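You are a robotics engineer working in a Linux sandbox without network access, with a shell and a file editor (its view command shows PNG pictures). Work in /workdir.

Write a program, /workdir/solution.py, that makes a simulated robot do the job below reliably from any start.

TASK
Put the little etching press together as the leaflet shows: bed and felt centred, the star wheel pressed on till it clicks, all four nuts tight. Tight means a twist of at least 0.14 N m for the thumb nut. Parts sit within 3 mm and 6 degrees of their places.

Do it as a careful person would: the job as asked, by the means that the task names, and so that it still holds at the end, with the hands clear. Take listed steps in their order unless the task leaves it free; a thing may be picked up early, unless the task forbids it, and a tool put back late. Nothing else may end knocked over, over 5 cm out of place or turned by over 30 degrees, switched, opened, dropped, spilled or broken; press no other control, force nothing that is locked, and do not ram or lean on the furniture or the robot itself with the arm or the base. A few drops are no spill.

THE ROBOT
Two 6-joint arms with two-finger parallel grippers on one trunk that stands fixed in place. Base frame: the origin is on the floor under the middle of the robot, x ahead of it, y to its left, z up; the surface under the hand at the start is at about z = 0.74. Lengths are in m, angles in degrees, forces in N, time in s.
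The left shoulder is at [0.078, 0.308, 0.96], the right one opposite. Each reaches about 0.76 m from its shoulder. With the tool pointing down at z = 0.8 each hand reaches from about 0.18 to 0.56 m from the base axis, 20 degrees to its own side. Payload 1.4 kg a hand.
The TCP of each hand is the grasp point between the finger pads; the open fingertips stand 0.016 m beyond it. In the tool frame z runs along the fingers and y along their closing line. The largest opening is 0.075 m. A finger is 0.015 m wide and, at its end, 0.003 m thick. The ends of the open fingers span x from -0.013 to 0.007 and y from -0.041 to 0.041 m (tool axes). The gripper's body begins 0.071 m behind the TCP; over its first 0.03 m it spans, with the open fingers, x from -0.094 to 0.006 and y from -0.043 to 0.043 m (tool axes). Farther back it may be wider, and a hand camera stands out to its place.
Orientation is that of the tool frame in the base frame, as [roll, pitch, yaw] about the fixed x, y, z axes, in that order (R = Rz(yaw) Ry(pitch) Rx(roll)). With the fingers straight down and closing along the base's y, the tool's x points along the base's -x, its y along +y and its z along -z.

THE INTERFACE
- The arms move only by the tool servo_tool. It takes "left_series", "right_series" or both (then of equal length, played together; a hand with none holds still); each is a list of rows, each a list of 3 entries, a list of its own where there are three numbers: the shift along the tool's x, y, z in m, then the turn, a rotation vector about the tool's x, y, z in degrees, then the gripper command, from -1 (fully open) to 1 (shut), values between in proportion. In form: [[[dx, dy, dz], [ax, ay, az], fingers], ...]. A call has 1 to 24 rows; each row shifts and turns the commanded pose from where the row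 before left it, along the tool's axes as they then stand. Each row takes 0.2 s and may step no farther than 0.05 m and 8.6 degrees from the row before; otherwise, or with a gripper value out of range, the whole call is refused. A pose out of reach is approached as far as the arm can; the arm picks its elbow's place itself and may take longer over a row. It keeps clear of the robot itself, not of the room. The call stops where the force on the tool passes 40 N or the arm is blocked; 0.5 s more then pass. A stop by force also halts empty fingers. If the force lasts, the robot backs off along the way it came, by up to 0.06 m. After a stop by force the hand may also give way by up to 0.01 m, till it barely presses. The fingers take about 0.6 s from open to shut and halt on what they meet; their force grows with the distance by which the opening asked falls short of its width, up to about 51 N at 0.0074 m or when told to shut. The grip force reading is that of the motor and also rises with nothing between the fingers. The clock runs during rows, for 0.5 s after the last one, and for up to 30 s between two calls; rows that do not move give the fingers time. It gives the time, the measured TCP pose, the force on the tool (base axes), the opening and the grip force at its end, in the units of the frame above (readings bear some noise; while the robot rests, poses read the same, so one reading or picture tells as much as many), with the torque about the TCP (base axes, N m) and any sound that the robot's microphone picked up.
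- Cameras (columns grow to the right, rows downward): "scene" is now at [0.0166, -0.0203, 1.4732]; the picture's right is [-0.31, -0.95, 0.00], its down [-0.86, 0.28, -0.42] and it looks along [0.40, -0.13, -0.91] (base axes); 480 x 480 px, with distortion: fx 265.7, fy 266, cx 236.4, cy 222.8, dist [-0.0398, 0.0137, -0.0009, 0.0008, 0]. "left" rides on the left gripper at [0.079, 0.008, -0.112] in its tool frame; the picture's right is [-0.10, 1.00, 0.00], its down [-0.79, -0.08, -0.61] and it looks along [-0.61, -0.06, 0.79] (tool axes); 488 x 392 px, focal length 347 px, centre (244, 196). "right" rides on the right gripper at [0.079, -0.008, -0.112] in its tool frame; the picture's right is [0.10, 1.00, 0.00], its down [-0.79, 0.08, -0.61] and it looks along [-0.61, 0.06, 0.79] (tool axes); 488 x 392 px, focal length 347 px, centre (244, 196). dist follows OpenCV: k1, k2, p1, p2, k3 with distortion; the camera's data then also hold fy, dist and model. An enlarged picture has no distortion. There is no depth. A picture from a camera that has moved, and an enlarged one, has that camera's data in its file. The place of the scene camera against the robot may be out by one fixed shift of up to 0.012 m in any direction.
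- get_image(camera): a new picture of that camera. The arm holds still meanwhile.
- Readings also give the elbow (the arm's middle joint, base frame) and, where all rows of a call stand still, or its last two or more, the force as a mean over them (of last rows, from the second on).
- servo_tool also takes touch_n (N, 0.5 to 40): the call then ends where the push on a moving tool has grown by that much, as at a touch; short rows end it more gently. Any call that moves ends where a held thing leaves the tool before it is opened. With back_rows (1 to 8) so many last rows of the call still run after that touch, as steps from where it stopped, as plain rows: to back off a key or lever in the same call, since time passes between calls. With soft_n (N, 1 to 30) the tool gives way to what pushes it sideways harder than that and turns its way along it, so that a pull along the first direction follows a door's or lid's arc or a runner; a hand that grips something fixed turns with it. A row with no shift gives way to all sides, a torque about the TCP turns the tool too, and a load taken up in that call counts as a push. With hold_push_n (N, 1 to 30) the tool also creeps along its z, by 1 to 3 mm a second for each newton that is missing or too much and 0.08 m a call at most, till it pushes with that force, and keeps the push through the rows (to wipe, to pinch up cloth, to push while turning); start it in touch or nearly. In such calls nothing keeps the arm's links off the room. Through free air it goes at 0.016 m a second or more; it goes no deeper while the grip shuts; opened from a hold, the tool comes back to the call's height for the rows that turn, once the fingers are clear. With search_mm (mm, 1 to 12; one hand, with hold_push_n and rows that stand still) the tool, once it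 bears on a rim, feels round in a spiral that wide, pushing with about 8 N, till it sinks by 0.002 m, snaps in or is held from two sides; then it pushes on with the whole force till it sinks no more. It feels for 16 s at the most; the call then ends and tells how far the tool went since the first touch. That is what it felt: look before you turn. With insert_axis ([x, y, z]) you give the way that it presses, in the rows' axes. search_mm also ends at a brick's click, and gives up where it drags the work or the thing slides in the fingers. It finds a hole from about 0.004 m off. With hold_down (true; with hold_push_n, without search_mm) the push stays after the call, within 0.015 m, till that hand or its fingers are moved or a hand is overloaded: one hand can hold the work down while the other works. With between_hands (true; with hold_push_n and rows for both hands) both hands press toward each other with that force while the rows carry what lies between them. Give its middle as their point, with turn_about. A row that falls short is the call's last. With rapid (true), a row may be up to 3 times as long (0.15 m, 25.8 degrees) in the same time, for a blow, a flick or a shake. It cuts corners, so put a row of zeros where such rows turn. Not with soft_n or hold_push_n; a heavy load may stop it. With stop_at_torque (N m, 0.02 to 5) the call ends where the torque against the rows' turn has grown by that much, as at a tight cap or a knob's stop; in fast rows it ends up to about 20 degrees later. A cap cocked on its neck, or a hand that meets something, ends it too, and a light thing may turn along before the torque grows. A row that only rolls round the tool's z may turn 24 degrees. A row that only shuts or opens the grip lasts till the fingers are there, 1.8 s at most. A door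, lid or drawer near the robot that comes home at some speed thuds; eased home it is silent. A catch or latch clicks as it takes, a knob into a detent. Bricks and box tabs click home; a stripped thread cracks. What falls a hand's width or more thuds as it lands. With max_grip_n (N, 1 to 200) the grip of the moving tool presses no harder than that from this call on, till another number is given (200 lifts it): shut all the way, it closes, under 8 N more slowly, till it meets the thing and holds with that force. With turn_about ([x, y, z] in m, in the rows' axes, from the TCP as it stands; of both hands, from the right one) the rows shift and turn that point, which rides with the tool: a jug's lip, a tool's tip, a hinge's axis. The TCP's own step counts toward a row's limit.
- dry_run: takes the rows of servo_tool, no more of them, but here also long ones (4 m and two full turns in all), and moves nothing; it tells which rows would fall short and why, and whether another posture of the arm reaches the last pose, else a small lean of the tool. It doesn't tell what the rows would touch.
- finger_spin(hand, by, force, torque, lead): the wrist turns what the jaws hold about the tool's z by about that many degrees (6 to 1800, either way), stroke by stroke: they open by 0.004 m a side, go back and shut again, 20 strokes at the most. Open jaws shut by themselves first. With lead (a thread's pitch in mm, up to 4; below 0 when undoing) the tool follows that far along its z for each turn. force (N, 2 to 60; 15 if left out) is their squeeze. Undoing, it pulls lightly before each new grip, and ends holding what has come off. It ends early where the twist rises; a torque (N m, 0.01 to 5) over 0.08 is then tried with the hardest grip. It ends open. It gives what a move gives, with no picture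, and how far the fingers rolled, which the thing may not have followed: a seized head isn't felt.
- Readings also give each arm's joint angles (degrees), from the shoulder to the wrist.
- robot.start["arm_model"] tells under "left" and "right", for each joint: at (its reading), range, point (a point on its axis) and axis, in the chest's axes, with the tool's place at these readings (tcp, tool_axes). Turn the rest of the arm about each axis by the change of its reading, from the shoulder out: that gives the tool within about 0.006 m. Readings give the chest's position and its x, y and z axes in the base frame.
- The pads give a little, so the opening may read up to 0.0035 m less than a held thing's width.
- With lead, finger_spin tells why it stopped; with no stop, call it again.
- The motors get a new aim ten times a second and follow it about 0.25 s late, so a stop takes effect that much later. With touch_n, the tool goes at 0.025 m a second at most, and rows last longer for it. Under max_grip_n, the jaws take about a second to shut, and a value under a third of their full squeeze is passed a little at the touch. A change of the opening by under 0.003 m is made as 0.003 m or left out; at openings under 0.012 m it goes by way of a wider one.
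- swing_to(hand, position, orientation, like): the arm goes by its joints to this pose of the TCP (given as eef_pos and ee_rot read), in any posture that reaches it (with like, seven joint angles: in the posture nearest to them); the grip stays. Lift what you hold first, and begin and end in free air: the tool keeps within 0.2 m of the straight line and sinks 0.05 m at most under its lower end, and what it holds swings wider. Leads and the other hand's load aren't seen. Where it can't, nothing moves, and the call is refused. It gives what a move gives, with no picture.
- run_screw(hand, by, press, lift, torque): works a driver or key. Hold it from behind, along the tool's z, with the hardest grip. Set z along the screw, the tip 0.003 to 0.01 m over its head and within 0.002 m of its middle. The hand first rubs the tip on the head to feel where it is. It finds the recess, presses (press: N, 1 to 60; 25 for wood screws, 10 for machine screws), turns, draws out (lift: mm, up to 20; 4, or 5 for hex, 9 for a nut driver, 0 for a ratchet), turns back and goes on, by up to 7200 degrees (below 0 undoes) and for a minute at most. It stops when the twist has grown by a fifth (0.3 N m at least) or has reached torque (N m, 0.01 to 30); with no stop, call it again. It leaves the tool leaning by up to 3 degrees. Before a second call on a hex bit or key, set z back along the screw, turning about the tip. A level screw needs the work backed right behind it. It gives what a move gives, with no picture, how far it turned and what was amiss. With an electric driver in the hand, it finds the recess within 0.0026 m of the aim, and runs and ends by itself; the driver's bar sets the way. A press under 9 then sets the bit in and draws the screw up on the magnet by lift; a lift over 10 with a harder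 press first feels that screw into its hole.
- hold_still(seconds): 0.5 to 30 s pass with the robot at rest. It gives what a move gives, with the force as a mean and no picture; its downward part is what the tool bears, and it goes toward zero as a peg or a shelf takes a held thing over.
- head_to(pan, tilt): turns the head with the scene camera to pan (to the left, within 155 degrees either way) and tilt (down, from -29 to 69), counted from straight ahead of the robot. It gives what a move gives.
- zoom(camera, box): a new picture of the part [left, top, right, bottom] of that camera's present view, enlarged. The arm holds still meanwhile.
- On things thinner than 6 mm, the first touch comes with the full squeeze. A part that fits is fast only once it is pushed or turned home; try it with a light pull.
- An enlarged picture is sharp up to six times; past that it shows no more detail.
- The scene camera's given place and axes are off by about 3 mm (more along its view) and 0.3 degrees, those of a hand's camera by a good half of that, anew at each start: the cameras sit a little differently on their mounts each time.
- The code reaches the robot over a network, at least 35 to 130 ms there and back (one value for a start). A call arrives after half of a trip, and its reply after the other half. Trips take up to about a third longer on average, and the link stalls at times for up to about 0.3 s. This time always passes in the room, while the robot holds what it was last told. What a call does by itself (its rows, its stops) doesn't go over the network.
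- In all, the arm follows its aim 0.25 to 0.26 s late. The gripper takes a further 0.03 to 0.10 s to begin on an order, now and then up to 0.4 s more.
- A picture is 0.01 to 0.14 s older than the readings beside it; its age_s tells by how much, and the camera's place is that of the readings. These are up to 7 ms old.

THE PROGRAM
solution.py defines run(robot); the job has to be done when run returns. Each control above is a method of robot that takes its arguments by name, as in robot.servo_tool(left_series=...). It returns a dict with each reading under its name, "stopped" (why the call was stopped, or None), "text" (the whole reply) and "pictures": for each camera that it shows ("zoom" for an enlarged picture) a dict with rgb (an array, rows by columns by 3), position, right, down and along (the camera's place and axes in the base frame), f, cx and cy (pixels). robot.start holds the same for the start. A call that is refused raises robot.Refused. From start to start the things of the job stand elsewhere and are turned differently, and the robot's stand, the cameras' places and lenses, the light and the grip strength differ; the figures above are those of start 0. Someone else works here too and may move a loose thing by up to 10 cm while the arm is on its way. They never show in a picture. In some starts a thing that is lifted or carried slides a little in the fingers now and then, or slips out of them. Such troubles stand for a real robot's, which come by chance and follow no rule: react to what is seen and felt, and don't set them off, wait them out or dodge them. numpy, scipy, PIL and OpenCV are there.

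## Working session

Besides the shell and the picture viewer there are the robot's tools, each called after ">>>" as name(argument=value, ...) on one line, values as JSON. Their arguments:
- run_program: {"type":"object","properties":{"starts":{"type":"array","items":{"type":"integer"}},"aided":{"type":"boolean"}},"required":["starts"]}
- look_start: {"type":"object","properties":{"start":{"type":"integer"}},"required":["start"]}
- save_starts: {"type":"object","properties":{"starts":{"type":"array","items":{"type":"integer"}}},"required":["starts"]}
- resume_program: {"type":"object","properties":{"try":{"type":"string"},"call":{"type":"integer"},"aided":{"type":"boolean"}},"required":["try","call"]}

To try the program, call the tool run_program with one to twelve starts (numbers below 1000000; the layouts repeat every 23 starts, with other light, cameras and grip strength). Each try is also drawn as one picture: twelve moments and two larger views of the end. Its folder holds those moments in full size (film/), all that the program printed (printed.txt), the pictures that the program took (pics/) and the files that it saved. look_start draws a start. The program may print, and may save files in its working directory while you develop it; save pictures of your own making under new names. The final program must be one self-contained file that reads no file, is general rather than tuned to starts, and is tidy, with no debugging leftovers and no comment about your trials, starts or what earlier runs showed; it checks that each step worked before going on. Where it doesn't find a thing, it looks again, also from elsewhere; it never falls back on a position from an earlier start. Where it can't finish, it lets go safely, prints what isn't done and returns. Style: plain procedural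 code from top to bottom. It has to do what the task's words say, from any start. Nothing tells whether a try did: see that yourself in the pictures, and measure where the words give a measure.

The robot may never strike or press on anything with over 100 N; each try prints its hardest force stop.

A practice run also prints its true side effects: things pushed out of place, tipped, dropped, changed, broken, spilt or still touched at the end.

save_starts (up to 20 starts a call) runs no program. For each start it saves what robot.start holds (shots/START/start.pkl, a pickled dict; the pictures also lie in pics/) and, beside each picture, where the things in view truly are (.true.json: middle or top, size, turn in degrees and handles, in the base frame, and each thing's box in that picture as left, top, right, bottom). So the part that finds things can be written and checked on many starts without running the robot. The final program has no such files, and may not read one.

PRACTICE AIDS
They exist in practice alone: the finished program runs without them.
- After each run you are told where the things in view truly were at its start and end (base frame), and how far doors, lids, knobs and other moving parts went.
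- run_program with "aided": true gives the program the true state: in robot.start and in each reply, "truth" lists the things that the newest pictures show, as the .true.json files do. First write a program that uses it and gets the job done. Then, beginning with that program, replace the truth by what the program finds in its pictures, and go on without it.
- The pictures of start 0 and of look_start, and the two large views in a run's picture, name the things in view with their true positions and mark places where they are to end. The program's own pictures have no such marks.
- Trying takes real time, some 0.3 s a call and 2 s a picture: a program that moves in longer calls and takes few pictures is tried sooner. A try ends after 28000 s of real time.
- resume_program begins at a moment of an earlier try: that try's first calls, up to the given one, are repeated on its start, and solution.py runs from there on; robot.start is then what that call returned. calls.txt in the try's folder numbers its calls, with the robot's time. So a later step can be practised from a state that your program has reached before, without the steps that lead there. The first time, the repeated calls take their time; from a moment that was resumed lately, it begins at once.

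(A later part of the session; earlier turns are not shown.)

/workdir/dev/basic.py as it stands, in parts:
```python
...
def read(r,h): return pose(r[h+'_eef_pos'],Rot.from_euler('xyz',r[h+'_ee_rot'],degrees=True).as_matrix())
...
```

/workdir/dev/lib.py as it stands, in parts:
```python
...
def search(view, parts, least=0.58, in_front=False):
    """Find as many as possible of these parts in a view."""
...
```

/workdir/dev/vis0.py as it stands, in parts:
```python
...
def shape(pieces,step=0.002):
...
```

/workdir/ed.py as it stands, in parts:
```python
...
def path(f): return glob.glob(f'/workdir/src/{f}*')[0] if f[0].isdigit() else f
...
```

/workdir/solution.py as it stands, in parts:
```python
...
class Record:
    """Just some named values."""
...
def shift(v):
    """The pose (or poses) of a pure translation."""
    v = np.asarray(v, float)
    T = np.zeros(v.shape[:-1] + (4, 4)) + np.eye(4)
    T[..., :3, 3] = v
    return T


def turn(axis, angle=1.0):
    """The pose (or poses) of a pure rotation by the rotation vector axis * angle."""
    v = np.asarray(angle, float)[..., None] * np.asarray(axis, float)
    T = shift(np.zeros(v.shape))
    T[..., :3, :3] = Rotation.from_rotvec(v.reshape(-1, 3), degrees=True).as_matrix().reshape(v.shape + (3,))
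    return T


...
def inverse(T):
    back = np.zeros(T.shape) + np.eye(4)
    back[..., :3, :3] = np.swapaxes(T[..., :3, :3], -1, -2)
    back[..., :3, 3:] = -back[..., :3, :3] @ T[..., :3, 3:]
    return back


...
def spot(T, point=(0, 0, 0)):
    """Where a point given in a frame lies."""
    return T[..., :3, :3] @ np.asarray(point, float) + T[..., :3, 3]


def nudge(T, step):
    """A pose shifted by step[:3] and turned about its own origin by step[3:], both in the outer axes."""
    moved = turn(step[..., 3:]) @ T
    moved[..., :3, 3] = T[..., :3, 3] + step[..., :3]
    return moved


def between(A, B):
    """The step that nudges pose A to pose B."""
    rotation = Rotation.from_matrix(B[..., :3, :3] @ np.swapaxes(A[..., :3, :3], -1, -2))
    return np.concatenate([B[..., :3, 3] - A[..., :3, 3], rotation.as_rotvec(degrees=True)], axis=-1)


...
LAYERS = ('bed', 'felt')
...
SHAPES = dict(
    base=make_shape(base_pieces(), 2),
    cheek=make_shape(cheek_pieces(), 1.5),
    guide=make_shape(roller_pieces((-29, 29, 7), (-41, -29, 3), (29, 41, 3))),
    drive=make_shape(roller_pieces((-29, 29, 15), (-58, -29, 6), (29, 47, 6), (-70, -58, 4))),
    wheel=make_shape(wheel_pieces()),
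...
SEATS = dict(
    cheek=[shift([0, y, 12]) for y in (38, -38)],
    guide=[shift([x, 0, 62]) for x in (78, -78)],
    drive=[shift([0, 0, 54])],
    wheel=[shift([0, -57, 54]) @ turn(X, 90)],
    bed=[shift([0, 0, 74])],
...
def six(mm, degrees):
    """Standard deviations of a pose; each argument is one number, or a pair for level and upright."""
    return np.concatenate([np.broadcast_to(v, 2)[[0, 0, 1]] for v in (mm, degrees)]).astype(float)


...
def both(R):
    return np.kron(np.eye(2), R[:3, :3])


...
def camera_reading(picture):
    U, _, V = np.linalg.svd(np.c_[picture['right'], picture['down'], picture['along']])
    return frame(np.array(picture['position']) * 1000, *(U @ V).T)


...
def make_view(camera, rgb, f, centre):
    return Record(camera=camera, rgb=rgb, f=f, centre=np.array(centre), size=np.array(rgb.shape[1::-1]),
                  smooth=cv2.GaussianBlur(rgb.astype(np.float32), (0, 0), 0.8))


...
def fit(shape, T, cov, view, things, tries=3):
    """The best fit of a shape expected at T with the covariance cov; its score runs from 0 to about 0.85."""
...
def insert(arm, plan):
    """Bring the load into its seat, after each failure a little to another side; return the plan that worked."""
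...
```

View /tmp/p3.png

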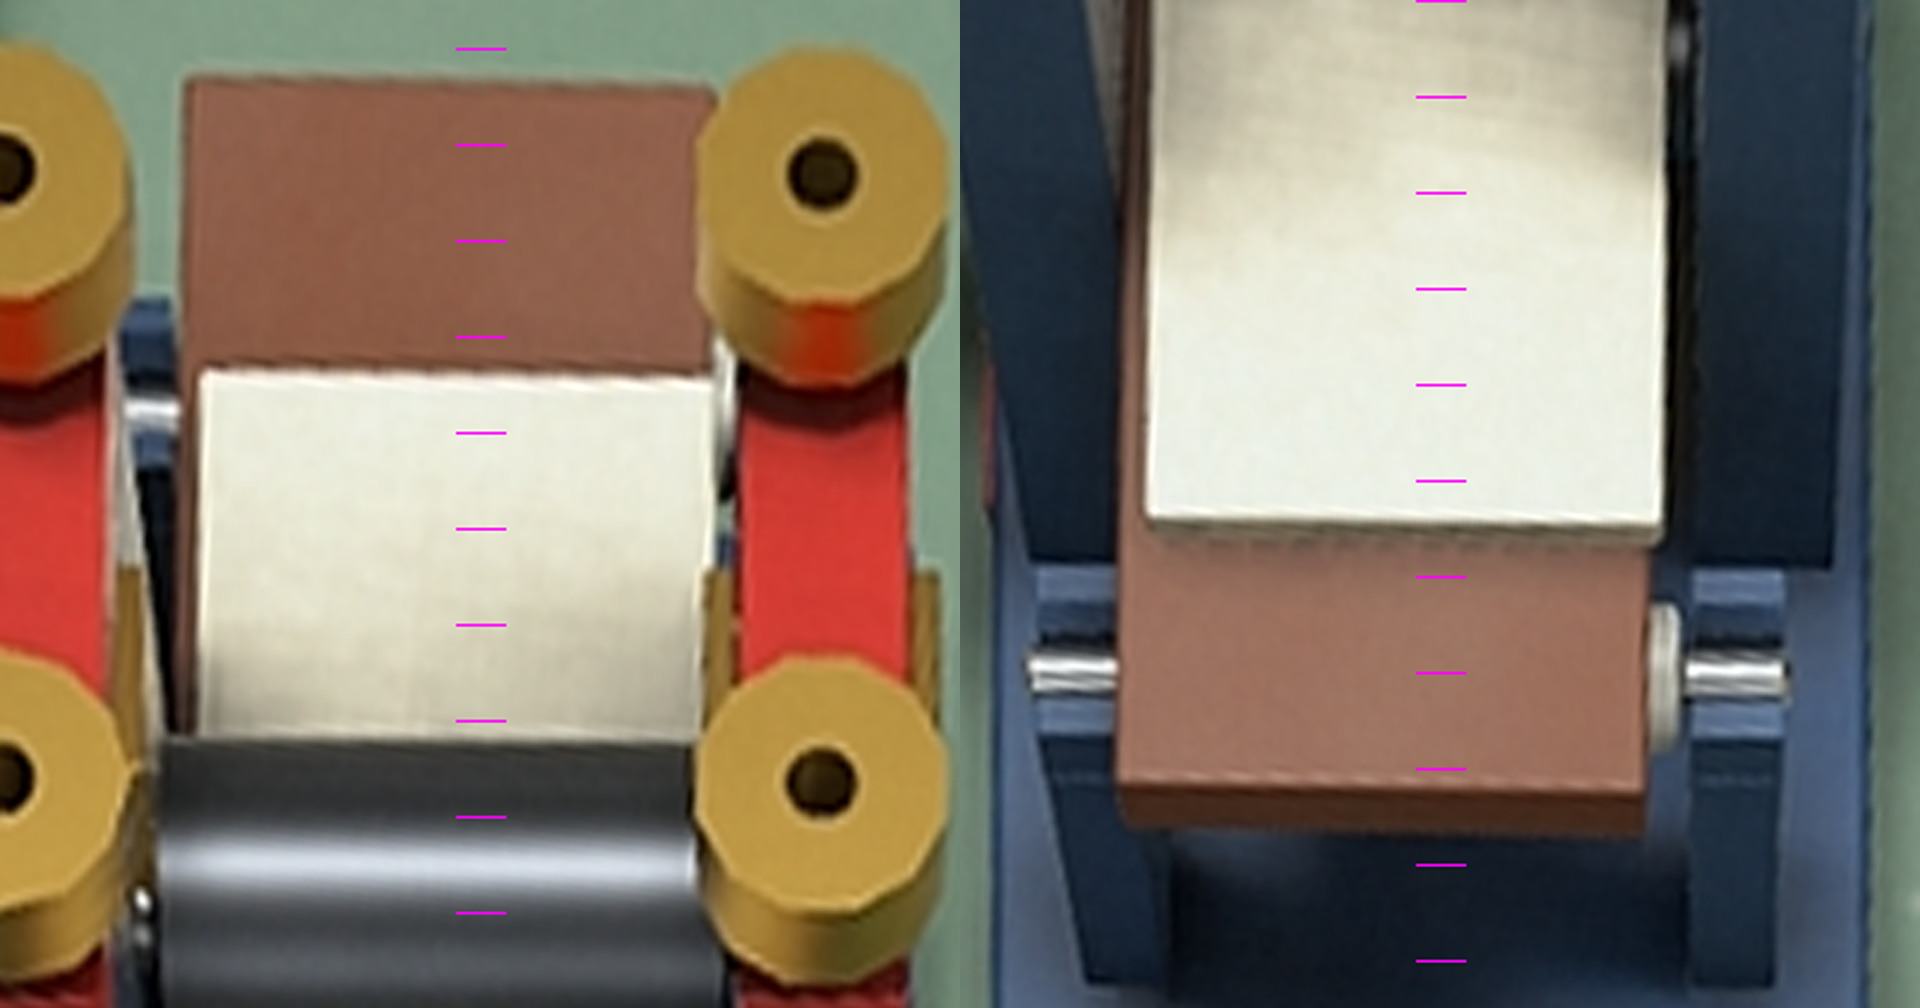

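```bash
cd /workdir; cat src/50_vision.py
```

```text
# ---------------------------------------------------------------- fitting models to pictures

NOTHING = Record(score=0.0, amount=0.0, surprise=0.0)
ROLLER_PLAY = np.array([0.4, 1, 0.5, 0.3, 0.3, 0.35])
LAYER_PLAY = np.array([3, 1, 0.2, 0.2, 0.12, 0.7])


def pixels(view, points):
    """Where points given in the camera's frame lie in a view."""
    return points[..., :2] / np.maximum(points[..., 2:], 1) * view.f + view.centre


def make_view(camera, rgb, f, centre):
    return Record(camera=camera, rgb=rgb, f=f, centre=np.array(centre), size=np.array(rgb.shape[1::-1]),
                  smooth=cv2.GaussianBlur(rgb.astype(np.float32), (0, 0), 0.8))


def zoom(camera, low, high, most=6):
    """An enlarged view of at least this box of the camera's picture."""
    share = np.clip(((high - low) / camera.size).max(), 1 / most, 1)
    half = camera.size * share / 2
    middle = np.clip((low + high) / 2, half, camera.size - half)
    box_ = np.r_[middle - half, middle + half].clip(0, np.tile(camera.size, 2))
    picture = world.robot.zoom(camera=camera.name, box=box_.tolist())['pictures']['zoom']
    if camera.on is not None:
        note_joints(camera.on, solve(camera.on, camera_reading(picture) @ inverse(camera.given)))
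    return make_view(camera, picture['rgb'], picture['f'], (picture['cx'], picture['cy']))


def plain_pixels(camera, points):
    """Where points of the room lie in a camera's own picture, with the lens's distortion."""
    seen = apply(inverse(where(camera)), points)
    flat = (seen[:, :2] / np.maximum(seen[:, 2:], 1)).clip(-1.2, 1.2)
    r2 = (flat ** 2).sum(1, keepdims=True)
    return flat * (1 + camera.barrel[0] * r2 + camera.barrel[1] * r2 ** 2) * camera.f + camera.centre


def zoom_on(camera, points, margin=8.0):
    """An enlarged view of points of the room, with a margin in mm around them."""
    uv = plain_pixels(camera, points)
    pad = margin * camera.f / norm(points - spot(where(camera))).min()
    return zoom(camera, (uv.min(0) - pad).clip(0, camera.size), (uv.max(0) + pad).clip(0, camera.size),
                6 if camera.on is None else 4)


def screens(part, view, without=()):
    """All that may hide a part from a camera: shapes, their poses and how much to shrink them by."""
    things = [(board.shape, where(board), 2.5) for board in world.boards]
    things += [(body.shape, where(body), 0.12) for body in world.parts if body not in (part, *without) and body.found]
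    things += [(gripper_shape(round(arm.opening), arm is not view.camera.on), arm.tool, -0.6) for arm in world.arms]
    return things + [(limb, T, 0) for arm in world.arms for limb, T in limbs(arm, true_joints(arm))]


def in_sight(points, eye, things):
    """Which points of the room none of the things hides from eye."""
    clear = np.ones(len(points), bool)
    if not len(points):
        return clear
    middle = points.mean(0)
    spread, way = norm(points - middle).max(), unit(middle - eye)
    for shape, T, slack in things:
        centre = spot(T, (shape.low + shape.high) / 2) - eye
        off = norm(centre - way * np.clip(centre @ way, 0, norm(middle - eye)))
        if off < spread + norm(shape.high - shape.low) / 2 and clear.any():
            back = inverse(T)
            clear[clear] = ~hidden(shape, apply(back, points[clear]), spot(back, eye), slack)
    return clear


def edge_samples(shape, T, view, C, things):
    """The visible edge points of a shape at T from a camera at C, with their pixels, normals and weights."""
    if isinstance(shape, list):
        return group_samples(shape, T, view, C, things)
    eye = spot(inverse(T), spot(C))
    points, tangents = outline(shape, eye)
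    M = inverse(C) @ T
    seen = apply(M, points)
    uv = pixels(view, seen)
    keep = np.flatnonzero((seen[:, 2] > 20) & ((uv > 3) & (uv < view.size - 4)).all(1))
    keep = keep[~hidden(shape, points[keep], eye)]
    keep = keep[in_sight(apply(T, points[keep]), spot(C), things)]
    way = (pixels(view, apply(M, points[keep] + 0.1 * tangents[keep])) - uv[keep]) * 10
    return Record(points=points[keep], uv=uv[keep], normals=unit(way)[:, ::-1] * [-1, 1],
                  weights=np.minimum(1, norm(way) * shape.step / 3))


def group_samples(group, T, view, C, things):
    """The same for a group of shapes, each with its pose in the frame T."""
    members = [(shape, T @ M, 0.12) for shape, M in group]
    each = [edge_samples(shape, P, view, C, things + members[:i] + members[i + 1:])
            for i, (shape, P, _) in enumerate(members)]
    joined = {name: np.concatenate([getattr(samples, name) for samples in each]) for name in ('uv', 'normals', 'weights')}
    return Record(points=np.concatenate([apply(M, samples.points) for samples, (_, M) in zip(each, group)]), **joined)


def edge_slopes(samples, T, view, C):
    """How far each sample moves along its normal for a nudge of the shape."""
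    room = apply(T, samples.points)
    seen = apply(inverse(C), room)
    slope = np.c_[samples.normals, -(samples.normals * seen[:, :2]).sum(1) / seen[:, 2]] * view.f / seen[:, 2:]
    slope = slope @ C[:3, :3].T
    return np.c_[slope, np.cross(room - spot(T), slope) * RAD], pixels(view, seen)


def nearby_edges(view, samples, reach):
    """The four strongest edges of the picture along each sample's normal: their offsets and strengths (0 to 1)."""
    steps = np.arange(-reach - 2, reach + 3, dtype=np.float32)
    profile = 0
    for aside in (-1.5, 0, 1.5):
        start = samples.uv - 0.5 + samples.normals[:, ::-1] * [aside, -aside]
        grid = (start[:, None] + samples.normals[:, None] * steps[:, None]).astype(np.float32)
        profile = profile + cv2.remap(view.smooth, grid, None, cv2.INTER_LINEAR, borderMode=cv2.BORDER_REPLICATE)
    slope = norm(profile[:, 2:] - profile[:, :-2]) / 6
    a, b, c = slope[:, :-2], slope[:, 1:-1], slope[:, 2:]
    peaks = np.where((b > a) & (b >= c), b, 0)
    offsets = (steps[2:-2] + 0.5 * (a - c) / np.minimum(a - 2 * b + c, -1e-6)) * (peaks > 0)
    best = np.argsort(-peaks, axis=1)[:, :4]
    peaks = np.take_along_axis(peaks, best, 1)
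    return np.take_along_axis(offsets, best, 1), peaks ** 2 / (peaks ** 2 + 4.0 ** 2)


def likely_shifts(view, samples, reach, count):
    """The shifts (pixels) within reach at which the samples lie best on edges of their own direction."""
    low = (samples.uv.min(0) - reach - 4).clip(0).astype(int) // 2 * 2
    high = np.minimum(samples.uv.max(0) + reach + 4, view.size).astype(int) // 2 * 2
    small = cv2.resize(view.smooth[low[1]:high[1], low[0]:high[0]], None, fx=0.5, fy=0.5, interpolation=cv2.INTER_AREA)
    gx, gy = cv2.Sobel(small, -1, 1, 0) / 8, cv2.Sobel(small, -1, 0, 1) / 8
    r = int(reach / 2)
    bins = np.round(np.arctan2(samples.normals[:, 1], samples.normals[:, 0]) / np.pi * 8).astype(int) % 8
    cells = np.round((samples.uv - low) / 2 - 0.5).astype(int)
    votes = np.zeros((2 * r + 1, 2 * r + 1), np.float32)
    for b in np.unique(bins):
        c, s = np.cos(b * np.pi / 8), np.sin(b * np.pi / 8)
        head_on, aside = ((gx * c + gy * s) ** 2).sum(2), ((gy * c - gx * s) ** 2).sum(2)
        match = cv2.GaussianBlur((head_on / (head_on + 4 * aside + 25)).astype(np.float32), (0, 0), 1)
        match = cv2.copyMakeBorder(match, r, r + 2, r, r + 2, cv2.BORDER_CONSTANT, value=0.1)
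        for (u, v), weight in zip(cells[bins == b], samples.weights[bins == b]):
            votes += weight * match[v:v + 2 * r + 1, u:u + 2 * r + 1]
    peaks = np.argwhere(votes == cv2.dilate(votes, np.ones((5, 5), np.uint8)))
    return (peaks[np.argsort(-votes[tuple(peaks.T)])[:count], ::-1] - r) * 2.0


def settle(shape, T, step, view, C, things, prior, doubt):
    """Refine the nudge that lays a shape on the picture's edges, from about doubt pixels off."""
    stages = [(20, (8, 6, 4, 3)), (10, (3, 2.5, 2, 1.5)), (5, (1.5, 1, 1, 0.8))]
    for reach, widths in stages[0 if doubt > 3.5 else 1:]:
        samples = edge_samples(shape, nudge(T, step), view, C, things)
        if samples.weights.sum() < 8:
            return NOTHING
        offsets, strengths = nearby_edges(view, samples, reach)
        for width in np.repeat(widths, 2):
            J, uv = edge_slopes(samples, nudge(T, step), view, C)
            misses = offsets - ((uv - samples.uv) * samples.normals).sum(1, keepdims=True)
            shares = strengths * np.exp(-0.5 * (misses / width) ** 2)
            shares /= shares.sum(1, keepdims=True) + 0.15
            information = J.T @ (J * (shares.sum(1) * samples.weights / width ** 2)[:, None])
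            pull = J.T @ ((shares * misses).sum(1) * samples.weights / width ** 2) + information @ step
            step = np.linalg.solve(information + prior, pull)
    amount = samples.weights.sum()
    return Record(score=shares.sum(1) @ samples.weights / amount, amount=amount, step=step, information=information,
                  pull=pull, surprise=np.sqrt(step @ prior @ step), T=nudge(T, step))


def fit(shape, T, cov, view, things, tries=3):
    """The best fit of a shape expected at T with the covariance cov; its score runs from 0 to about 0.85."""
    C = where(view.camera)
    samples = edge_samples(shape, T, view, C, things)
    if samples.weights.sum() < 8:
        return NOTHING
    cov = cov + 1e-4 * np.eye(6)
    prior = np.linalg.inv(cov)
    J = edge_slopes(samples, T, view, C)[0]
    doubt = np.sqrt(np.percentile(((J @ cov) * J).sum(1), 90))
    starts = [np.zeros(6)]
    if doubt > 3.5:
        shifts = likely_shifts(view, samples, min(3 * doubt, 150), tries)
        starts = [np.linalg.solve(J.T @ J / 100 + prior, J.T @ (samples.normals @ s) / 100) for s in shifts]
    fits = [settle(shape, T, step, view, C, things, prior, doubt) for step in starts]
    return max(fits, key=lambda found: found.score and found.score - 0.002 * found.surprise ** 2)


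def relative_sway(thing, camera, point):
    return sway(thing, point) - sway(camera, point)


def fit_error(part, view, rough=0.0):
    """The covariance of what even the best fit of a part gets wrong; it is largest along the line of sight."""
    way = spot(where(part), (part.shape.low + part.shape.high) / 2) - spot(where(view.camera))
    blur = 0.08 + 0.0005 * norm(way)
    cov = np.diag(six(blur + 4 * rough, 0.1 + 25 * blur / part.shape.radius + rough) ** 2)
    cov[:3, :3] += np.outer(way, way) * ((0.006 if view.camera.on else 0.025) + 1.2 * blur / part.shape.radius) ** 2
    return cov


def learn(part, view, found):
    """Update the filter with a fit; say whether the change was small enough to be taken at its word."""
    rough = 0.1 * max(norm(found.step[3:]), norm(found.step[:3]) / 5) * (view.camera.on is not None)
    rough *= rough > 0.2
    damp = np.linalg.inv(np.eye(6) + found.information @ fit_error(part, view, rough))
    absorb(relative_sway(part, view.camera, spot(where(part))), damp @ found.information, damp @ found.pull)
    return not rough


def doubt_about(part, view, extra):
    """The covariance of a part's pose as a camera sees it, with extra standard deviations allowed."""
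    H, R = relative_sway(part, view.camera, spot(where(part))), both(where(part.on))
    return H @ world.cov @ H.T + R @ spread(part, extra) @ R.T + fit_error(part, view) / 2


def try_fit(part, view, extra=np.zeros(6)):
    """Fit a part where it is expected, with extra standard deviations allowed for its pose."""
    T = where(part)
    no_spin = np.eye(6) - np.outer(*2 * [np.r_[0 * Z, T[:3, 1]]]) * (part.kind in ROLLERS)
    return fit(part.shape, T, no_spin @ doubt_about(part, view, extra) @ no_spin, view, screens(part, view))


def fits_better(moved, stays, least):
    """Whether the fit that lets a thing move is to be preferred to the one that keeps it in place."""
    return moved.score > max(least, stays.score + (0.05 if stays.surprise < 3.5 else -0.01))


def follow_base(view, reach=5, yaws=(0,)):
    """See whether the base, with all on it, has been pushed by about reach or turned by a yaw; if so, take that."""
    base, slack = world.base, six((reach, 0.01), (0.01, 4))
    group = [(part.shape, inverse(base.T) @ where(part)) for part in [base] + mounted()]
    things, starts = screens(base, view, mounted()), nudge(base.T, np.outer(yaws, np.r_[0 * Z, Z]))
    stays = fit(group, base.T, doubt_about(base, view, np.zeros(6)), view, things)
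    if stays.amount < 150 or stays.score > 0.72 and stays.surprise < 3.5:
        return False
    fits = [fit(group, T, doubt_about(base, view, slack), view, things) for T in starts]
    best = np.argmax([found.score * (found.amount > 0.7 * stays.amount) for found in fits])
    if fits[best].amount < 150 or not fits_better(fits[best], stays, 0.58):
        return False
    base.T = starts[best]
    loosen(base, slack)
    if view.camera.on:
        distrust(view.camera.on, min(norm(fits[best].step[:2]), 4))
    learn(base, view, fits[best])
    return True


def slack_of(part):
    """How much a part may have moved unnoticed."""
    if part is world.base or part.seated and part.kind == 'cheek':
        return six((5, 0.01), (0.01, 4))
    if part.seated and part.kind in ('bridge', 'nut', 'block'):
        return six((0.4, 1.5), 3)
    if part.seated and part.kind in ROLLERS + LAYERS:
        return 1.5 * (ROLLER_PLAY if part.kind in ROLLERS else LAYER_PLAY)
    return six(3, 8) if is_arm(part.on) else six((6, 1.5), (2, 8)) if part.on is None else six(2.5, 4)


def follow_load(part, view, least):
    """See whether a part in the fingers has turned far about their line; if that fits better than least, take it."""
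    cov, things = np.diag(six(2, 3) ** 2), screens(part, view)
    poses = part.on.tool @ shift(PINCH) @ turn(Y, np.arange(-63, 64, 6)) @ shift(-PINCH) @ part.T
    fits = [fit(part.shape, T, cov, view, things, 2) for T in poses]
    best = max(fits, key=lambda found: found.score * (found.amount > 60))
    if best.score > least and best.amount > 60:
        restart(part, best.T, six(2, 3), part.on)


def sight(part, view, least=0.5):
    """Fit a part to a view and, if it is there or has moved just a little, learn from it."""
    found = try_fit(part, view)
    in_other_hand = is_arm(part.on) and part.on is not view.camera.on
    if is_arm(part.on) and not in_other_hand and found.amount > 60 and found.score < least:
        follow_load(part, view, max(0.58, try_fit(part, view, slack_of(part)).score + 0.05))
        found = try_fit(part, view)
    if found.amount > 45 and not in_other_hand and (found.score < 0.74 or found.surprise > 3.5):
        moved = try_fit(part, view, slack_of(part))
        likely = moved.surprise < 3.5 or part.kind in LAYERS or not part.seated
        better = fits_better(moved, found, least + 0.08) and likely
        if better and world.base.on is None and (part is world.base or part.seated and part.kind == 'cheek'):
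            found = try_fit(part, view) if follow_base(view) else found
        elif better and (part.on is not None or colour_share(part, moved.T, view) > 0.35):
            loosen(part, slack_of(part))
            found = moved
    part.last = found
    if found.score < least or found.surprise > (6 if found.amount > 45 and found.score > 0.6 else 3) or found.amount < 25:
        return False
    for _ in range(2):
        if found.score < least or learn(part, view, found):
            break
        found = try_fit(part, view)
    return True


def look(camera, parts, points=None, margin=8.0):
    """Take an enlarged picture of some parts (or of the points given) and return those that were seen in it."""
    if points is None:
        points = np.concatenate([apply(where(part), part.shape.corners) for part in parts])
    H = relative_sway(parts[0], camera, points.mean(0))
    view = zoom_on(camera, points, margin + 2 * np.sqrt(np.diag(H @ world.cov @ H.T)[:3].max()))
    return [part for part in parts if sight(part, view)]
```

```bash
cd /workdir; cat src/40_filter.py; grep -n "def wake" -A48 src/*.py | cut -d- -f2- | cut -c1-170; grep -n "def list_parts" -A22 src/*.py | cut -c1-170; ls dev/t5*.py dev/t6*.py
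```

```text
# ---------------------------------------------------------------- what is known, and how well

world = Record(robot=None, cov=np.zeros((0, 0)), bodies=[], parts=[], fixtures=[], boards=[], arms=[], scene=None,
               base=None, table=None, racks=[], bumps=[], phantoms=[], braces=[], hauls=0, clicked=False,
               dice=np.random.default_rng(0))

USUAL_LOAD = np.array([0, 9, 5, 0.4, 0, 0])
PLAY = np.array([0.17, 0.06, 0.04, 0.05, 0.1, 0.08])
WANDER = np.array([0.05, 0.07, 0.07, 0.1, 0.1, 0.1])


def claim(sigmas):
    """Add unknowns with these standard deviations to the filter and return their indices."""
    count = len(world.cov)
    world.cov = np.pad(world.cov, (0, len(sigmas)))
    world.cov[count:, count:] = np.diag(np.square(sigmas))
    return slice(count, count + len(sigmas))


def six(mm, degrees):
    """Standard deviations of a pose; each argument is one number, or a pair for level and upright."""
    return np.concatenate([np.broadcast_to(v, 2)[[0, 0, 1]] for v in (mm, degrees)]).astype(float)


def add_body(T, sigmas, on=None, **more):
    """A rigid body with pose T in the frame of what it is on: an arm, another body or (None) the room."""
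    body = Record(T=T, on=on, slot=claim(sigmas), **more)
    world.bodies.append(body)
    return body


def is_arm(thing):
    return hasattr(thing, 'side')


def error_terms(arm, u, play):
    """A joint is off by a constant, by its sag, by its play and by a wandering rest: the four factors."""
    return np.stack([1 + 0 * u, gravity_load(arm, u) - USUAL_LOAD, play + 0 * u, 1 + 0 * u], axis=-2)


def joint_error(arm, u, play=0):
    return (error_terms(arm, u, play) * arm.error).sum(-2)


def true_joints(arm):
    return arm.read + joint_error(arm, arm.read, arm.play)


def where(thing):
    """The pose of a body, or of an arm's tool, in the room."""
    if thing is None:
        return np.eye(4)
    return thing.tool if is_arm(thing) else where(thing.on) @ thing.T


def both(R):
    return np.kron(np.eye(2), R[:3, :3])


def lever(offset):
    """How a point at an offset shifts and turns with a nudge."""
    L = np.eye(6)
    L[:3, 3:] = np.cross(np.eye(3), offset).T * RAD
    return L


def sway(thing, point):
    """How a point riding on a thing shifts and turns with each unknown of the filter."""
    J = np.zeros((6, len(world.cov)))
    if thing is None:
        return J
    if is_arm(thing):
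        frames = links(thing, true_joints(thing))
        axes = [T[:3, :3] @ axis for T, axis in zip(frames, JOINT_AXES)]
        screws = np.array([np.r_[np.cross(a, point - spot(T)) * RAD, a] for T, a in zip(frames, axes)]).T
        J[:, thing.slot] = np.hstack([screws * term for term in error_terms(thing, thing.read, thing.play)])
        return J
    J[:, thing.slot] = lever(point - spot(where(thing))) @ both(where(thing.on))
    return J + sway(thing.on, point)


def absorb(H, information, pull):
    """Kalman update with a measurement of H @ unknowns, given by its information matrix and vector."""
    cross = world.cov @ H.T
    gain = cross @ np.linalg.inv(np.eye(len(H)) + information @ H @ cross)
    change = gain @ pull
    world.cov = world.cov - gain @ information @ cross.T
    world.cov = (world.cov + world.cov.T) / 2
    for body in world.bodies:
        body.T = nudge(body.T, change[body.slot])
    for arm in world.arms:
        arm.error += change[arm.slot].reshape(4, 6)
        arm.tool = forward(arm, true_joints(arm))


def spread(body, sigmas):
    """The covariance of a body's pose if it shifts, and turns about its middle or the fingers, by sigmas."""
    pivot = PINCH if is_arm(body.on) else spot(body.T, (body.shape.low + body.shape.high) / 2)
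    L = lever(spot(body.T) - pivot) * sigmas
    return L @ L.T


def assume(body, T, sigmas):
    """Take it as measured that a body has the pose T on what it is on."""
    information = np.linalg.inv(spread(body, sigmas))
    absorb(np.eye(len(world.cov))[body.slot], information, information @ between(body.T, T))


def loosen(body, sigmas):
    """Allow for the body having moved."""
    world.cov[body.slot, body.slot] += spread(body, sigmas)


def unsettle(arm):
    """Allow for the joints having given way, unread, to a new load."""
    rest = slice(arm.slot.stop - 6, arm.slot.stop)
    world.cov[rest, rest] += np.diag(WANDER ** 2)


def distrust(arm, share):
    """Allow for the joints' constant errors being other than they were found to be elsewhere."""
    constant = slice(arm.slot.start, arm.slot.start + 6)
    world.cov[constant, constant] += np.diag((share * WANDER) ** 2)


def attach(body, holder):
    """From now on the body rides on holder."""
    T = where(body)
    F = both(where(holder)).T @ (sway(body, spot(T)) - sway(holder, spot(T)))
    rows = F @ world.cov
    rows[:, body.slot] = rows @ F.T
    world.cov[body.slot, :], world.cov[:, body.slot] = rows, rows.T
    body.T, body.on = inverse(where(holder)) @ T, holder


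def restart(body, T, sigmas, holder=None):
    """Forget where a body was, and begin anew from a pose in the room."""
    world.cov[body.slot, :] = world.cov[:, body.slot] = 0
    body.T, body.on = inverse(where(holder)) @ T, holder
    loosen(body, sigmas)


def note_joints(arm, u):
    """Follow the arm to new joint readings."""
    change = u - arm.read
    play = np.clip(arm.play + change / PLAY, -1, 1)
    keep = np.exp(-np.abs(change).max() / 25)
    rest = slice(arm.slot.stop - 6, arm.slot.stop)
    world.cov[rest, :] *= keep
    world.cov[:, rest] *= keep
    world.cov[rest, rest] += np.diag((1 - keep ** 2) * WANDER ** 2 + (0.15 * PLAY * (play - arm.play)) ** 2)
    arm.error[3] *= keep
    arm.read, arm.play = u, play
    arm.tool = forward(arm, true_joints(arm))


def tool_reading(reply, arm):
    T = shift(np.array(reply[arm.name + '_eef_pos']) * 1000)
    T[:3, :3] = Rotation.from_euler('xyz', reply[arm.name + '_ee_rot'], degrees=True).as_matrix()
    return T


def camera_reading(picture):
    U, _, V = np.linalg.svd(np.c_[picture['right'], picture['down'], picture['along']])
    return frame(np.array(picture['position']) * 1000, *(U @ V).T)


def add_camera(name, picture, T, sigmas, on=None):
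    height, width = picture['rgb'].shape[:2]
    return add_body(T, sigmas, on, name=name, given=T, size=np.array([width, height]), f=picture['f'],
                    centre=np.array([picture['cx'], picture['cy']]), barrel=picture.get('dist', [0, 0])[:2],
                    cast=colour_cast(picture['rgb']))


def wake(robot):
    """Set up the arms and cameras from the first readings."""
    world.robot = robot
    pictures = robot.start['pictures']
    world.scene = add_camera('scene', pictures['scene'], camera_reading(pictures['scene']), six(7, 0.4))
    for name, side in (('left', 1), ('right', -1)):
        sigmas = np.r_[2, 2.5, 2, 3, 1.5, 2.5, 0, 0.25, 0.25, 0.3, 0.3, 0.3, 0.04 + 0 * PLAY, WANDER]
        arm = Record(name=name, side=side, slot=claim(sigmas), error=np.zeros((4, 6)), play=np.zeros(6), load=None,
                     opening=robot.start[name + '_opening'] * 1000, fingers=-1.0, force=np.zeros(3), barred=[])
        arm.error[2] = -PLAY
        arm.aim = tool_reading(robot.start, arm)
        arm.read = solve(arm, arm.aim)
        arm.tool = arm.aim
        arm.camera = add_camera(name, pictures[name], inverse(arm.aim) @ camera_reading(pictures[name]),
                                six(1.5, 0.25), arm)
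        world.arms.append(arm)
src/40_filter.py:177:def wake(robot):
178-    """Set up the arms and cameras from the first readings."""
179-    world.robot = robot
180-    pictures = robot.start['pictures']
181-    world.scene = add_camera('scene', pictures['scene'], camera_reading(pictures['scene']), six(7, 0.4))
182-    for name, side in (('left', 1), ('right', -1)):
183-        sigmas = np.r_[2, 2.5, 2, 3, 1.5, 2.5, 0, 0.25, 0.25, 0.3, 0.3, 0.3, 0.04 + 0 * PLAY, WANDER]
184-        arm = Record(name=name, side=side, slot=claim(sigmas), error=np.zeros((4, 6)), play=np.zeros(6), load=None,
185-                     opening=robot.start[name + '_opening'] * 1000, fingers=-1.0, force=np.zeros(3), barred=[])
186-        arm.error[2] = -PLAY
187-        arm.aim = tool_reading(robot.start, arm)
188-        arm.read = solve(arm, arm.aim)
189-        arm.tool = arm.aim
190-        arm.camera = add_camera(name, pictures[name], inverse(arm.aim) @ camera_reading(pictures[name]),
191-                                six(1.5, 0.25), arm)
192-        world.arms.append(arm)
src/65_survey.py:13:def list_parts():
src/65_survey.py-14-    for kind in LOOKS:
src/65_survey.py-15-        for _ in SEATS.get(kind, [None]):
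src/65_survey.py-16-            world.parts.append(add_body(np.eye(4), six(1, 1), kind=kind, shape=SHAPES[kind], found=False,
src/65_survey.py-17-                                        sought=False, doubtful=False, dead_ends=[], seated=False, number=None,
src/65_survey.py-18-                                        twists=[], drags=[], tight=False))
src/65_survey.py-19-    world.base = world.parts[0]
src/65_survey.py-20-
src/65_survey.py-21-
src/65_survey.py-22-def overview():
src/65_survey.py-23-    """A sharp view from the head of all that the arms can reach."""
src/65_survey.py-24-    return panorama(np.array(list(itertools.product(range(230, 811, 29), range(-640, 621, 30), (740, 860))), float))
src/65_survey.py-25-
src/65_survey.py-26-
src/65_survey.py-27-def survey():
src/65_survey.py-28-    """Find the table, the parts and whatever else stands about."""
src/65_survey.py-29-    world.fixtures, world.red = [], np.zeros((2, 2))
src/65_survey.py-30-    for part in world.parts:
src/65_survey.py-31-        part.found = False
src/65_survey.py-32-    for arm in world.arms:
src/65_survey.py-33-        park(arm)
src/65_survey.py-34-    view = world.overview = overview()
src/65_survey.py-35-    map_table(view)
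dev/t5.py
dev/t50.py
dev/t51.py
dev/t52.py
dev/t53.py
dev/t54.py
dev/t55.py
dev/t56.py
dev/t6.py
dev/t60.py
dev/t61.py
dev/t62.py
dev/t63.py
```

```bash
cd /workdir; cat > dev/t70.py <<'E'
import sys,glob,json,cv2,numpy as np
sys.path.insert(0,'/workdir')
from solution import *
def load(run):
    d=glob.glob(f'/workdir/runs/{run}')[0]
    zs=[int(l.split()[0]) for l in open(d+'/calls.txt') if l.split()[-1]=='zoom']
    fs=sorted(glob.glob(d+'/pics/*_zoom.png'),key=lambda f:int(f.split('/')[-1].split('_')[0]))
    return dict(zip(zs,fs))
def view_of(f):
    j=json.load(open(f[:-4]+'.json')); rgb=cv2.imread(f)[...,::-1].copy()
    cam=Record(T=camera_reading(j),on=None)
    return make_view(cam,rgb,j['f'],(j['cx'],j['cy']))
FIXED=[('base',np.eye(4))]+[(k,T) for k in ('cheek','bridge','block','top') for T in SEATS[k]]
def group(kinds): return [(SHAPES[k],T) for k,T in FIXED if k in kinds]
def things(B,skip=()):
    return [(SHAPES[k],B@T,0.12) for k,T in FIXED+[(k,T) for k in ('bed','felt','nut','guide','drive') for T in SEATS[k]] if k not in skip]
def place(view,starts,sig):
    G=group(('base','cheek','bridge')); best=None
    for B in starts:
        f=fit(G,B,np.diag(sig**2),view,things(B,('base','cheek','bridge')))
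        if f.amount>150 and (best is None or f.score>best.score): best=f
    for s in (3,1.5,1):
        f=fit(G,best.T,np.diag(six(s,s/1.5)**2),view,things(best.T,('base','cheek','bridge')))
        if f.score>best.score-0.01: best=f
    return best
def layer(view,B,k,sig):
    T=B@SEATS[k][0]; R=both(B)
    f=fit(SHAPES[k],T,R@np.diag(np.array(sig,float)**2)@R.T,view,things(B,(k,)),5)
    return f,between(SEATS[k][0],inverse(B)@f.T)
if __name__=='__main__':
  for run in sys.argv[1:]:
    m=load(run); calls=sorted(m)[-6:]
    sc=[c for c in calls if cv2.imread(m[c]).shape[0]==480]; hd=[c for c in calls if c not in sc][-1]
    sc=[c for c in sc if c<hd][-1:] or sc[-1:]
    v=view_of(m[sc[0]]); C=v.camera.T
    ray=C[:3,:3]@np.r_[(v.size/2-v.centre)/v.f,1]; p=spot(C)+ray*(818-spot(C)[2])/ray[2]
    f=place(v,[shift(np.r_[p[:2],744])@turn(Z,y) for y in range(0,180,8)],six(7,(0.5,4)))
    print(run,'scene',sc,spot(f.T).round(1),round(f.score,2))
    for k in LAYERS:
        g,o=layer(v,f.T,k,[3,2,.1,.1,.1,1]); print('   ',k,o.round(2),round(g.score,2))
    v=view_of(m[hd]); C=v.camera.T
    ray=C[:3,:3]@np.r_[(v.size/2-v.centre)/v.f,1]; p=spot(C)+ray*(818-spot(C)[2])/ray[2]
    B=f.T; starts=[shift(np.r_[(p-spot(B))[:2],0]*a)@nudge(B,np.r_[0,0,dz,0,0,dy]) for a in (0,1) for dz in (-8,0,8) for dy in (-4,0,4)]
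    h=place(v,starts,six(8,3))
    print(run,'hand',hd,round(h.score,2))
    for k in LAYERS:
        g,o=layer(v,h.T,k,[3,2,.1,.1,.1,1]); print('   ',k,o.round(2),round(g.score,2))
        g,o=layer(v,h.T,k,[3,2,1,.3,.3,1]); print('   ',k,o.round(2),round(g.score,2))
E
time python3 dev/t70.py 051_start111 051_start89
```

```text
051_start111 scene [1493] [452.6 146.4 745.7] 0.7
    bed [ 2.44  1.38  0.05  0.02 -0.52 -0.53] 0.82
    felt [-2.69 -0.37  0.01  0.   -0.39 -0.23] 0.84
051_start111 hand 1495 0.66
    bed [ 1.59  0.98 -0.18  0.09 -0.02 -0.78] 0.84
    bed [ 1.45  0.79 -0.65  0.24 -0.3  -0.65] 0.84
    felt [-3.11 -0.45 -0.08  0.06 -0.01 -0.52] 0.79
    felt [-3.12 -0.63 -0.4   0.1  -0.08 -0.5 ] 0.85
051_start89 scene [1813] [446.5 -44.6 741.5] 0.7
    bed [-0.24 -1.08 -0.06  0.02  0.04  0.63] 0.83
    felt [ 0.5   2.22 -0.04 -0.1  -0.   -0.73] 0.69
051_start89 hand 1816 0.67
    bed [-0.27 -1.49  0.04  0.04 -0.1   0.94] 0.82
    bed [-0.39 -1.48  0.05  0.17 -0.32  1.11] 0.82
    felt [ 0.47  1.5   0.03  0.01 -0.07 -0.11] 0.83
    felt [ 0.4   1.48  0.1   0.03 -0.29 -0.03] 0.82
real	0m38.922s
user	1m14.361s
sys	0m1.363s
```

```bash
cd /workdir; python3 - <<'E'
import glob,re,ast,numpy as np
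for d in sorted(glob.glob('runs/04[0-9]_*')):
    try: L=open(d+'/printed.txt').read().split('\n')
    except: continue
    ev=[]
    for l in L:
        m=re.search(r'centre (\[\[.*\]\])',l)
        if m:
            a=np.array(ast.literal_eval(m.group(1))); ev.append(f'{a[1,0]-a[0,0]:.1f}')
        elif re.search(r'(seated|release|mount|insert).*top|top.*(seated|sits)',l): 
            if not ev or ev[-1]!='|': ev.append('|')
    if ev: print(d,' '.join(ev))
E
grep -n "DROPS\|ENTRY =" src/*.py | head; sed -n 1,62p src/70_grasp.py; f=$(ls -d runs/048_* | head -1); grep -n "top" $f/printed.txt | head -20
```

```text
runs/040_start36 | -0.7 -0.9
runs/040_start43 |
runs/042_start44 | 1.4 1.4 1.0
runs/042_start60 | -0.9 -1.9 -0.6 -0.4 -0.6
runs/042_start66 | 2.6 4.9 2.7 4.0 3.2
runs/042_start72 | 2.2 2.2 2.1 1.7
runs/042_start85 | -1.3 -1.4 -1.5
runs/042_start88 | 2.6 -6.7 0.7 1.5 -1.6
runs/043_start25 0.4 2.6 1.0 | 1.1 0.0 0.1
runs/043_start27 0.1 12.5 | 12.3 13.7 17.3 17.5
runs/044_start28 -0.8 | -1.2 -1.3 -1.2 -1.4 -1.4 -1.4 -1.4
runs/044_start29 1.8 0.8 |
runs/044_start31 -2.4 -1.0 | -1.0 -1.2 -0.4 0.1
runs/046_start40 2.4 -1.1 | -1.3 -1.6 -2.0 -2.0 -1.7
runs/046_start48 -1.1 | -0.6 -0.7 -0.9 -1.0 -1.6
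runs/046_start52 1.1 | 1.3 1.4 1.6 1.8 1.6
runs/046_start55 1.8 -0.2 | 0.1 0.1 -0.4 -0.8 -1.1 -1.2 -1.5
runs/046_start58 0.1 | 0.1 0.9 1.2 1.3 1.4 1.4 1.4
runs/046_start61 -0.4 | -0.4 -0.4 0.0 0.1
runs/047_start46 0.6 0.5 | 0.6 0.4 0.7 0.7
runs/047_start47 2.4 | 1.8 1.3 1.4 1.2 0.8 1.0 0.8 0.6 0.4
runs/047_start53 -0.5 | -0.5 -0.5 -0.3
runs/047_start56 -1.2 -0.5 | -0.2 -0.8 -0.8
runs/047_start57 -2.9 -2.7 -3.2 -2.6 -1.2 | -1.3 -1.3 -0.5 -0.3 -0.3
runs/047_start59 -2.5 -0.4 | -0.4 -0.3 -0.4
runs/049_start41 0.4 0.3 0.8 0.4 | 0.8 0.8 0.7 0.0 0.0
runs/049_start45 -1.3 -1.9 2.1 -0.3 | -0.5 -0.1 0.2
runs/049_start50 2.7 2.8 2.1 2.1 | 2.1 2.0 2.1 2.4 1.8 1.7
runs/049_start51 -2.1 -1.3 | -1.5 -1.7 -2.1 -2.0
runs/049_start54 -1.7 -0.7 | -0.5 -0.6 -0.9 -1.1 -1.0
runs/049_start63 0.6 | 1.4 1.4 0.7 0.8
src/70_grasp.py:6:ENTRY = dict(cheek=139, guide=13, drive=85, bed=55, felt=45, top=40, block=19, bridge=18, nut=8, wheel=13)
src/70_grasp.py:7:DROPS = dict(drive=(0, 18, 22, 26, 30, 34, 38), top=(5, 8), felt=(0, 2, 4), bed=(0, 2), block=(0, 2), guide=(0, 3, 6),
src/70_grasp.py:165:    for drop in DROPS.get(kind, [0]):


# ---------------------------------------------------------------- choosing grasps

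# How far out from its seat a part first meets the press, and how far out it may be let go.
ENTRY = dict(cheek=139, guide=13, drive=85, bed=55, felt=45, top=40, block=19, bridge=18, nut=8, wheel=13)
DROPS = dict(drive=(0, 18, 22, 26, 30, 34, 38), top=(5, 8), felt=(0, 2, 4), bed=(0, 2), block=(0, 2), guide=(0, 3, 6),
             nut=(6.5,))

# The turns about the tool's x and z by which a grasp may be askew.
SKEWS = np.array([(0, 0), (8, 0), (-8, 0), (0, 8), (0, -8), (7, 7), (7, -7), (-7, 7), (-7, -7), (16, 0), (-16, 0)])


def sites(kind):
    """Where a part may be pinched, but for its symmetries: the middle, the closing line, the width and a cost."""
    if kind == 'base':
        return [([78, y * s, z], axis, width, 0) for s in SIGNS for z in (48, 56)
                for y, axis, width in ((35, Y, 9.8), (35, X, 17), (39, X, 17))]
    if kind == 'cheek':
        return [([22.75, 0, z], X, 32.5, 0) for z in (104, 98)] + [([18, 0, z], Y, 16, 2) for z in (100, 60)]
    if kind in ROLLERS:
        return [([0, y, 0], X, 14 if kind == 'guide' else 30, abs(y) / 10)
                for y in dict(guide=(0, 8, 19), top=(0, 8), drive=(0, 8, -8))[kind]]
    if kind == 'wheel':
        return [([0, 0, z], unit([1, 1, 0]), 22, abs(z - 26) / 3) for z in (28, 26)]
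    if kind in LAYERS:
        half = SHAPES[kind].high
        return [([x, 0, 0], Y, 2 * half[1], x / 30) for x in (0, 50, 56, 62, 75, 88) if x < half[0] - 7]
    if kind == 'bridge':
        return [([x, 0, z], Y, 16, x / 8 + z / 2) for x in (0, 12) for z in (0, 2)] + \
            [([0, y, 0], Z, 10, 1) for y in (0, 4)]
    if kind == 'block':
        return [([x, 0, z], Y, 23, x / 4 + abs(z - 6) / 6) for x in (0, 4) for z in (9, 5, 0)] + \
            [([0, y, z], X, 20, 2) for y in (0, 9) for z in (10, 5, 0)] + [([0, 0, 0], Z, 28, 1)]
    return [([0, 0, z], turn(Z, 15)[:3, 0], 23.2, cost) for z, cost in ((2, 0), (4, 0.7), (-1, 3))]


@functools.cache
def grasps(kind):
    """The poses of the tool in a part's frame with which it can be held, with their depths, widths and costs."""
    found = []
    for centre, axis, width, cost in sites(kind):
        a = across(axis)[0]
        around = frame(np.array(centre, float), a, axis, np.cross(a, axis)) @ turn(Y, np.arange(0, 360, 10))
        around = np.concatenate([around, around @ turn(Z, 180)])
        around = around[around[:, 2, 2] < 0] if kind in ROLLERS else around
        for depth, shallowness in ((15, 6), (12, 1.2), (8, 0), (2, 0.2)):
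            tools = around @ shift([0.4 * (16 - depth) - 1, 0, -depth])
            if kind in LAYERS and depth == 15:
                # By the very tips, these can be taken off a bare top even with a leaning tool.
                up = -np.sign(tools[:, 2, 2])
                lowest = (fingertips(tools, width)[..., 2] * up).min(0)
                tools = shift((up * (1.4 - SHAPES[kind].high[2] - lowest).clip(0))[:, None] * Z) @ tools
            free = apart(gripper_shape(round(width + 6)), tools, SHAPES[kind], np.eye(4), 3) > 1.8
            found += [(tool, depth, width, cost + shallowness) for tool in tools[free]]
    return Record(**dict(zip(('poses', 'depths', 'widths', 'costs'), map(np.array, zip(*found)))))


def symmetries(kind, fine=False):
    """All turns of a part that leave it as it is; with fine, all after which it sits in its seat just as well."""
    if kind in ROLLERS:
        spins = turn(Y, np.arange(0, 360, 10))ls: cannot access 'runs/048_*': No such file or directory
grep: /printed.txt: No such file or directory
```

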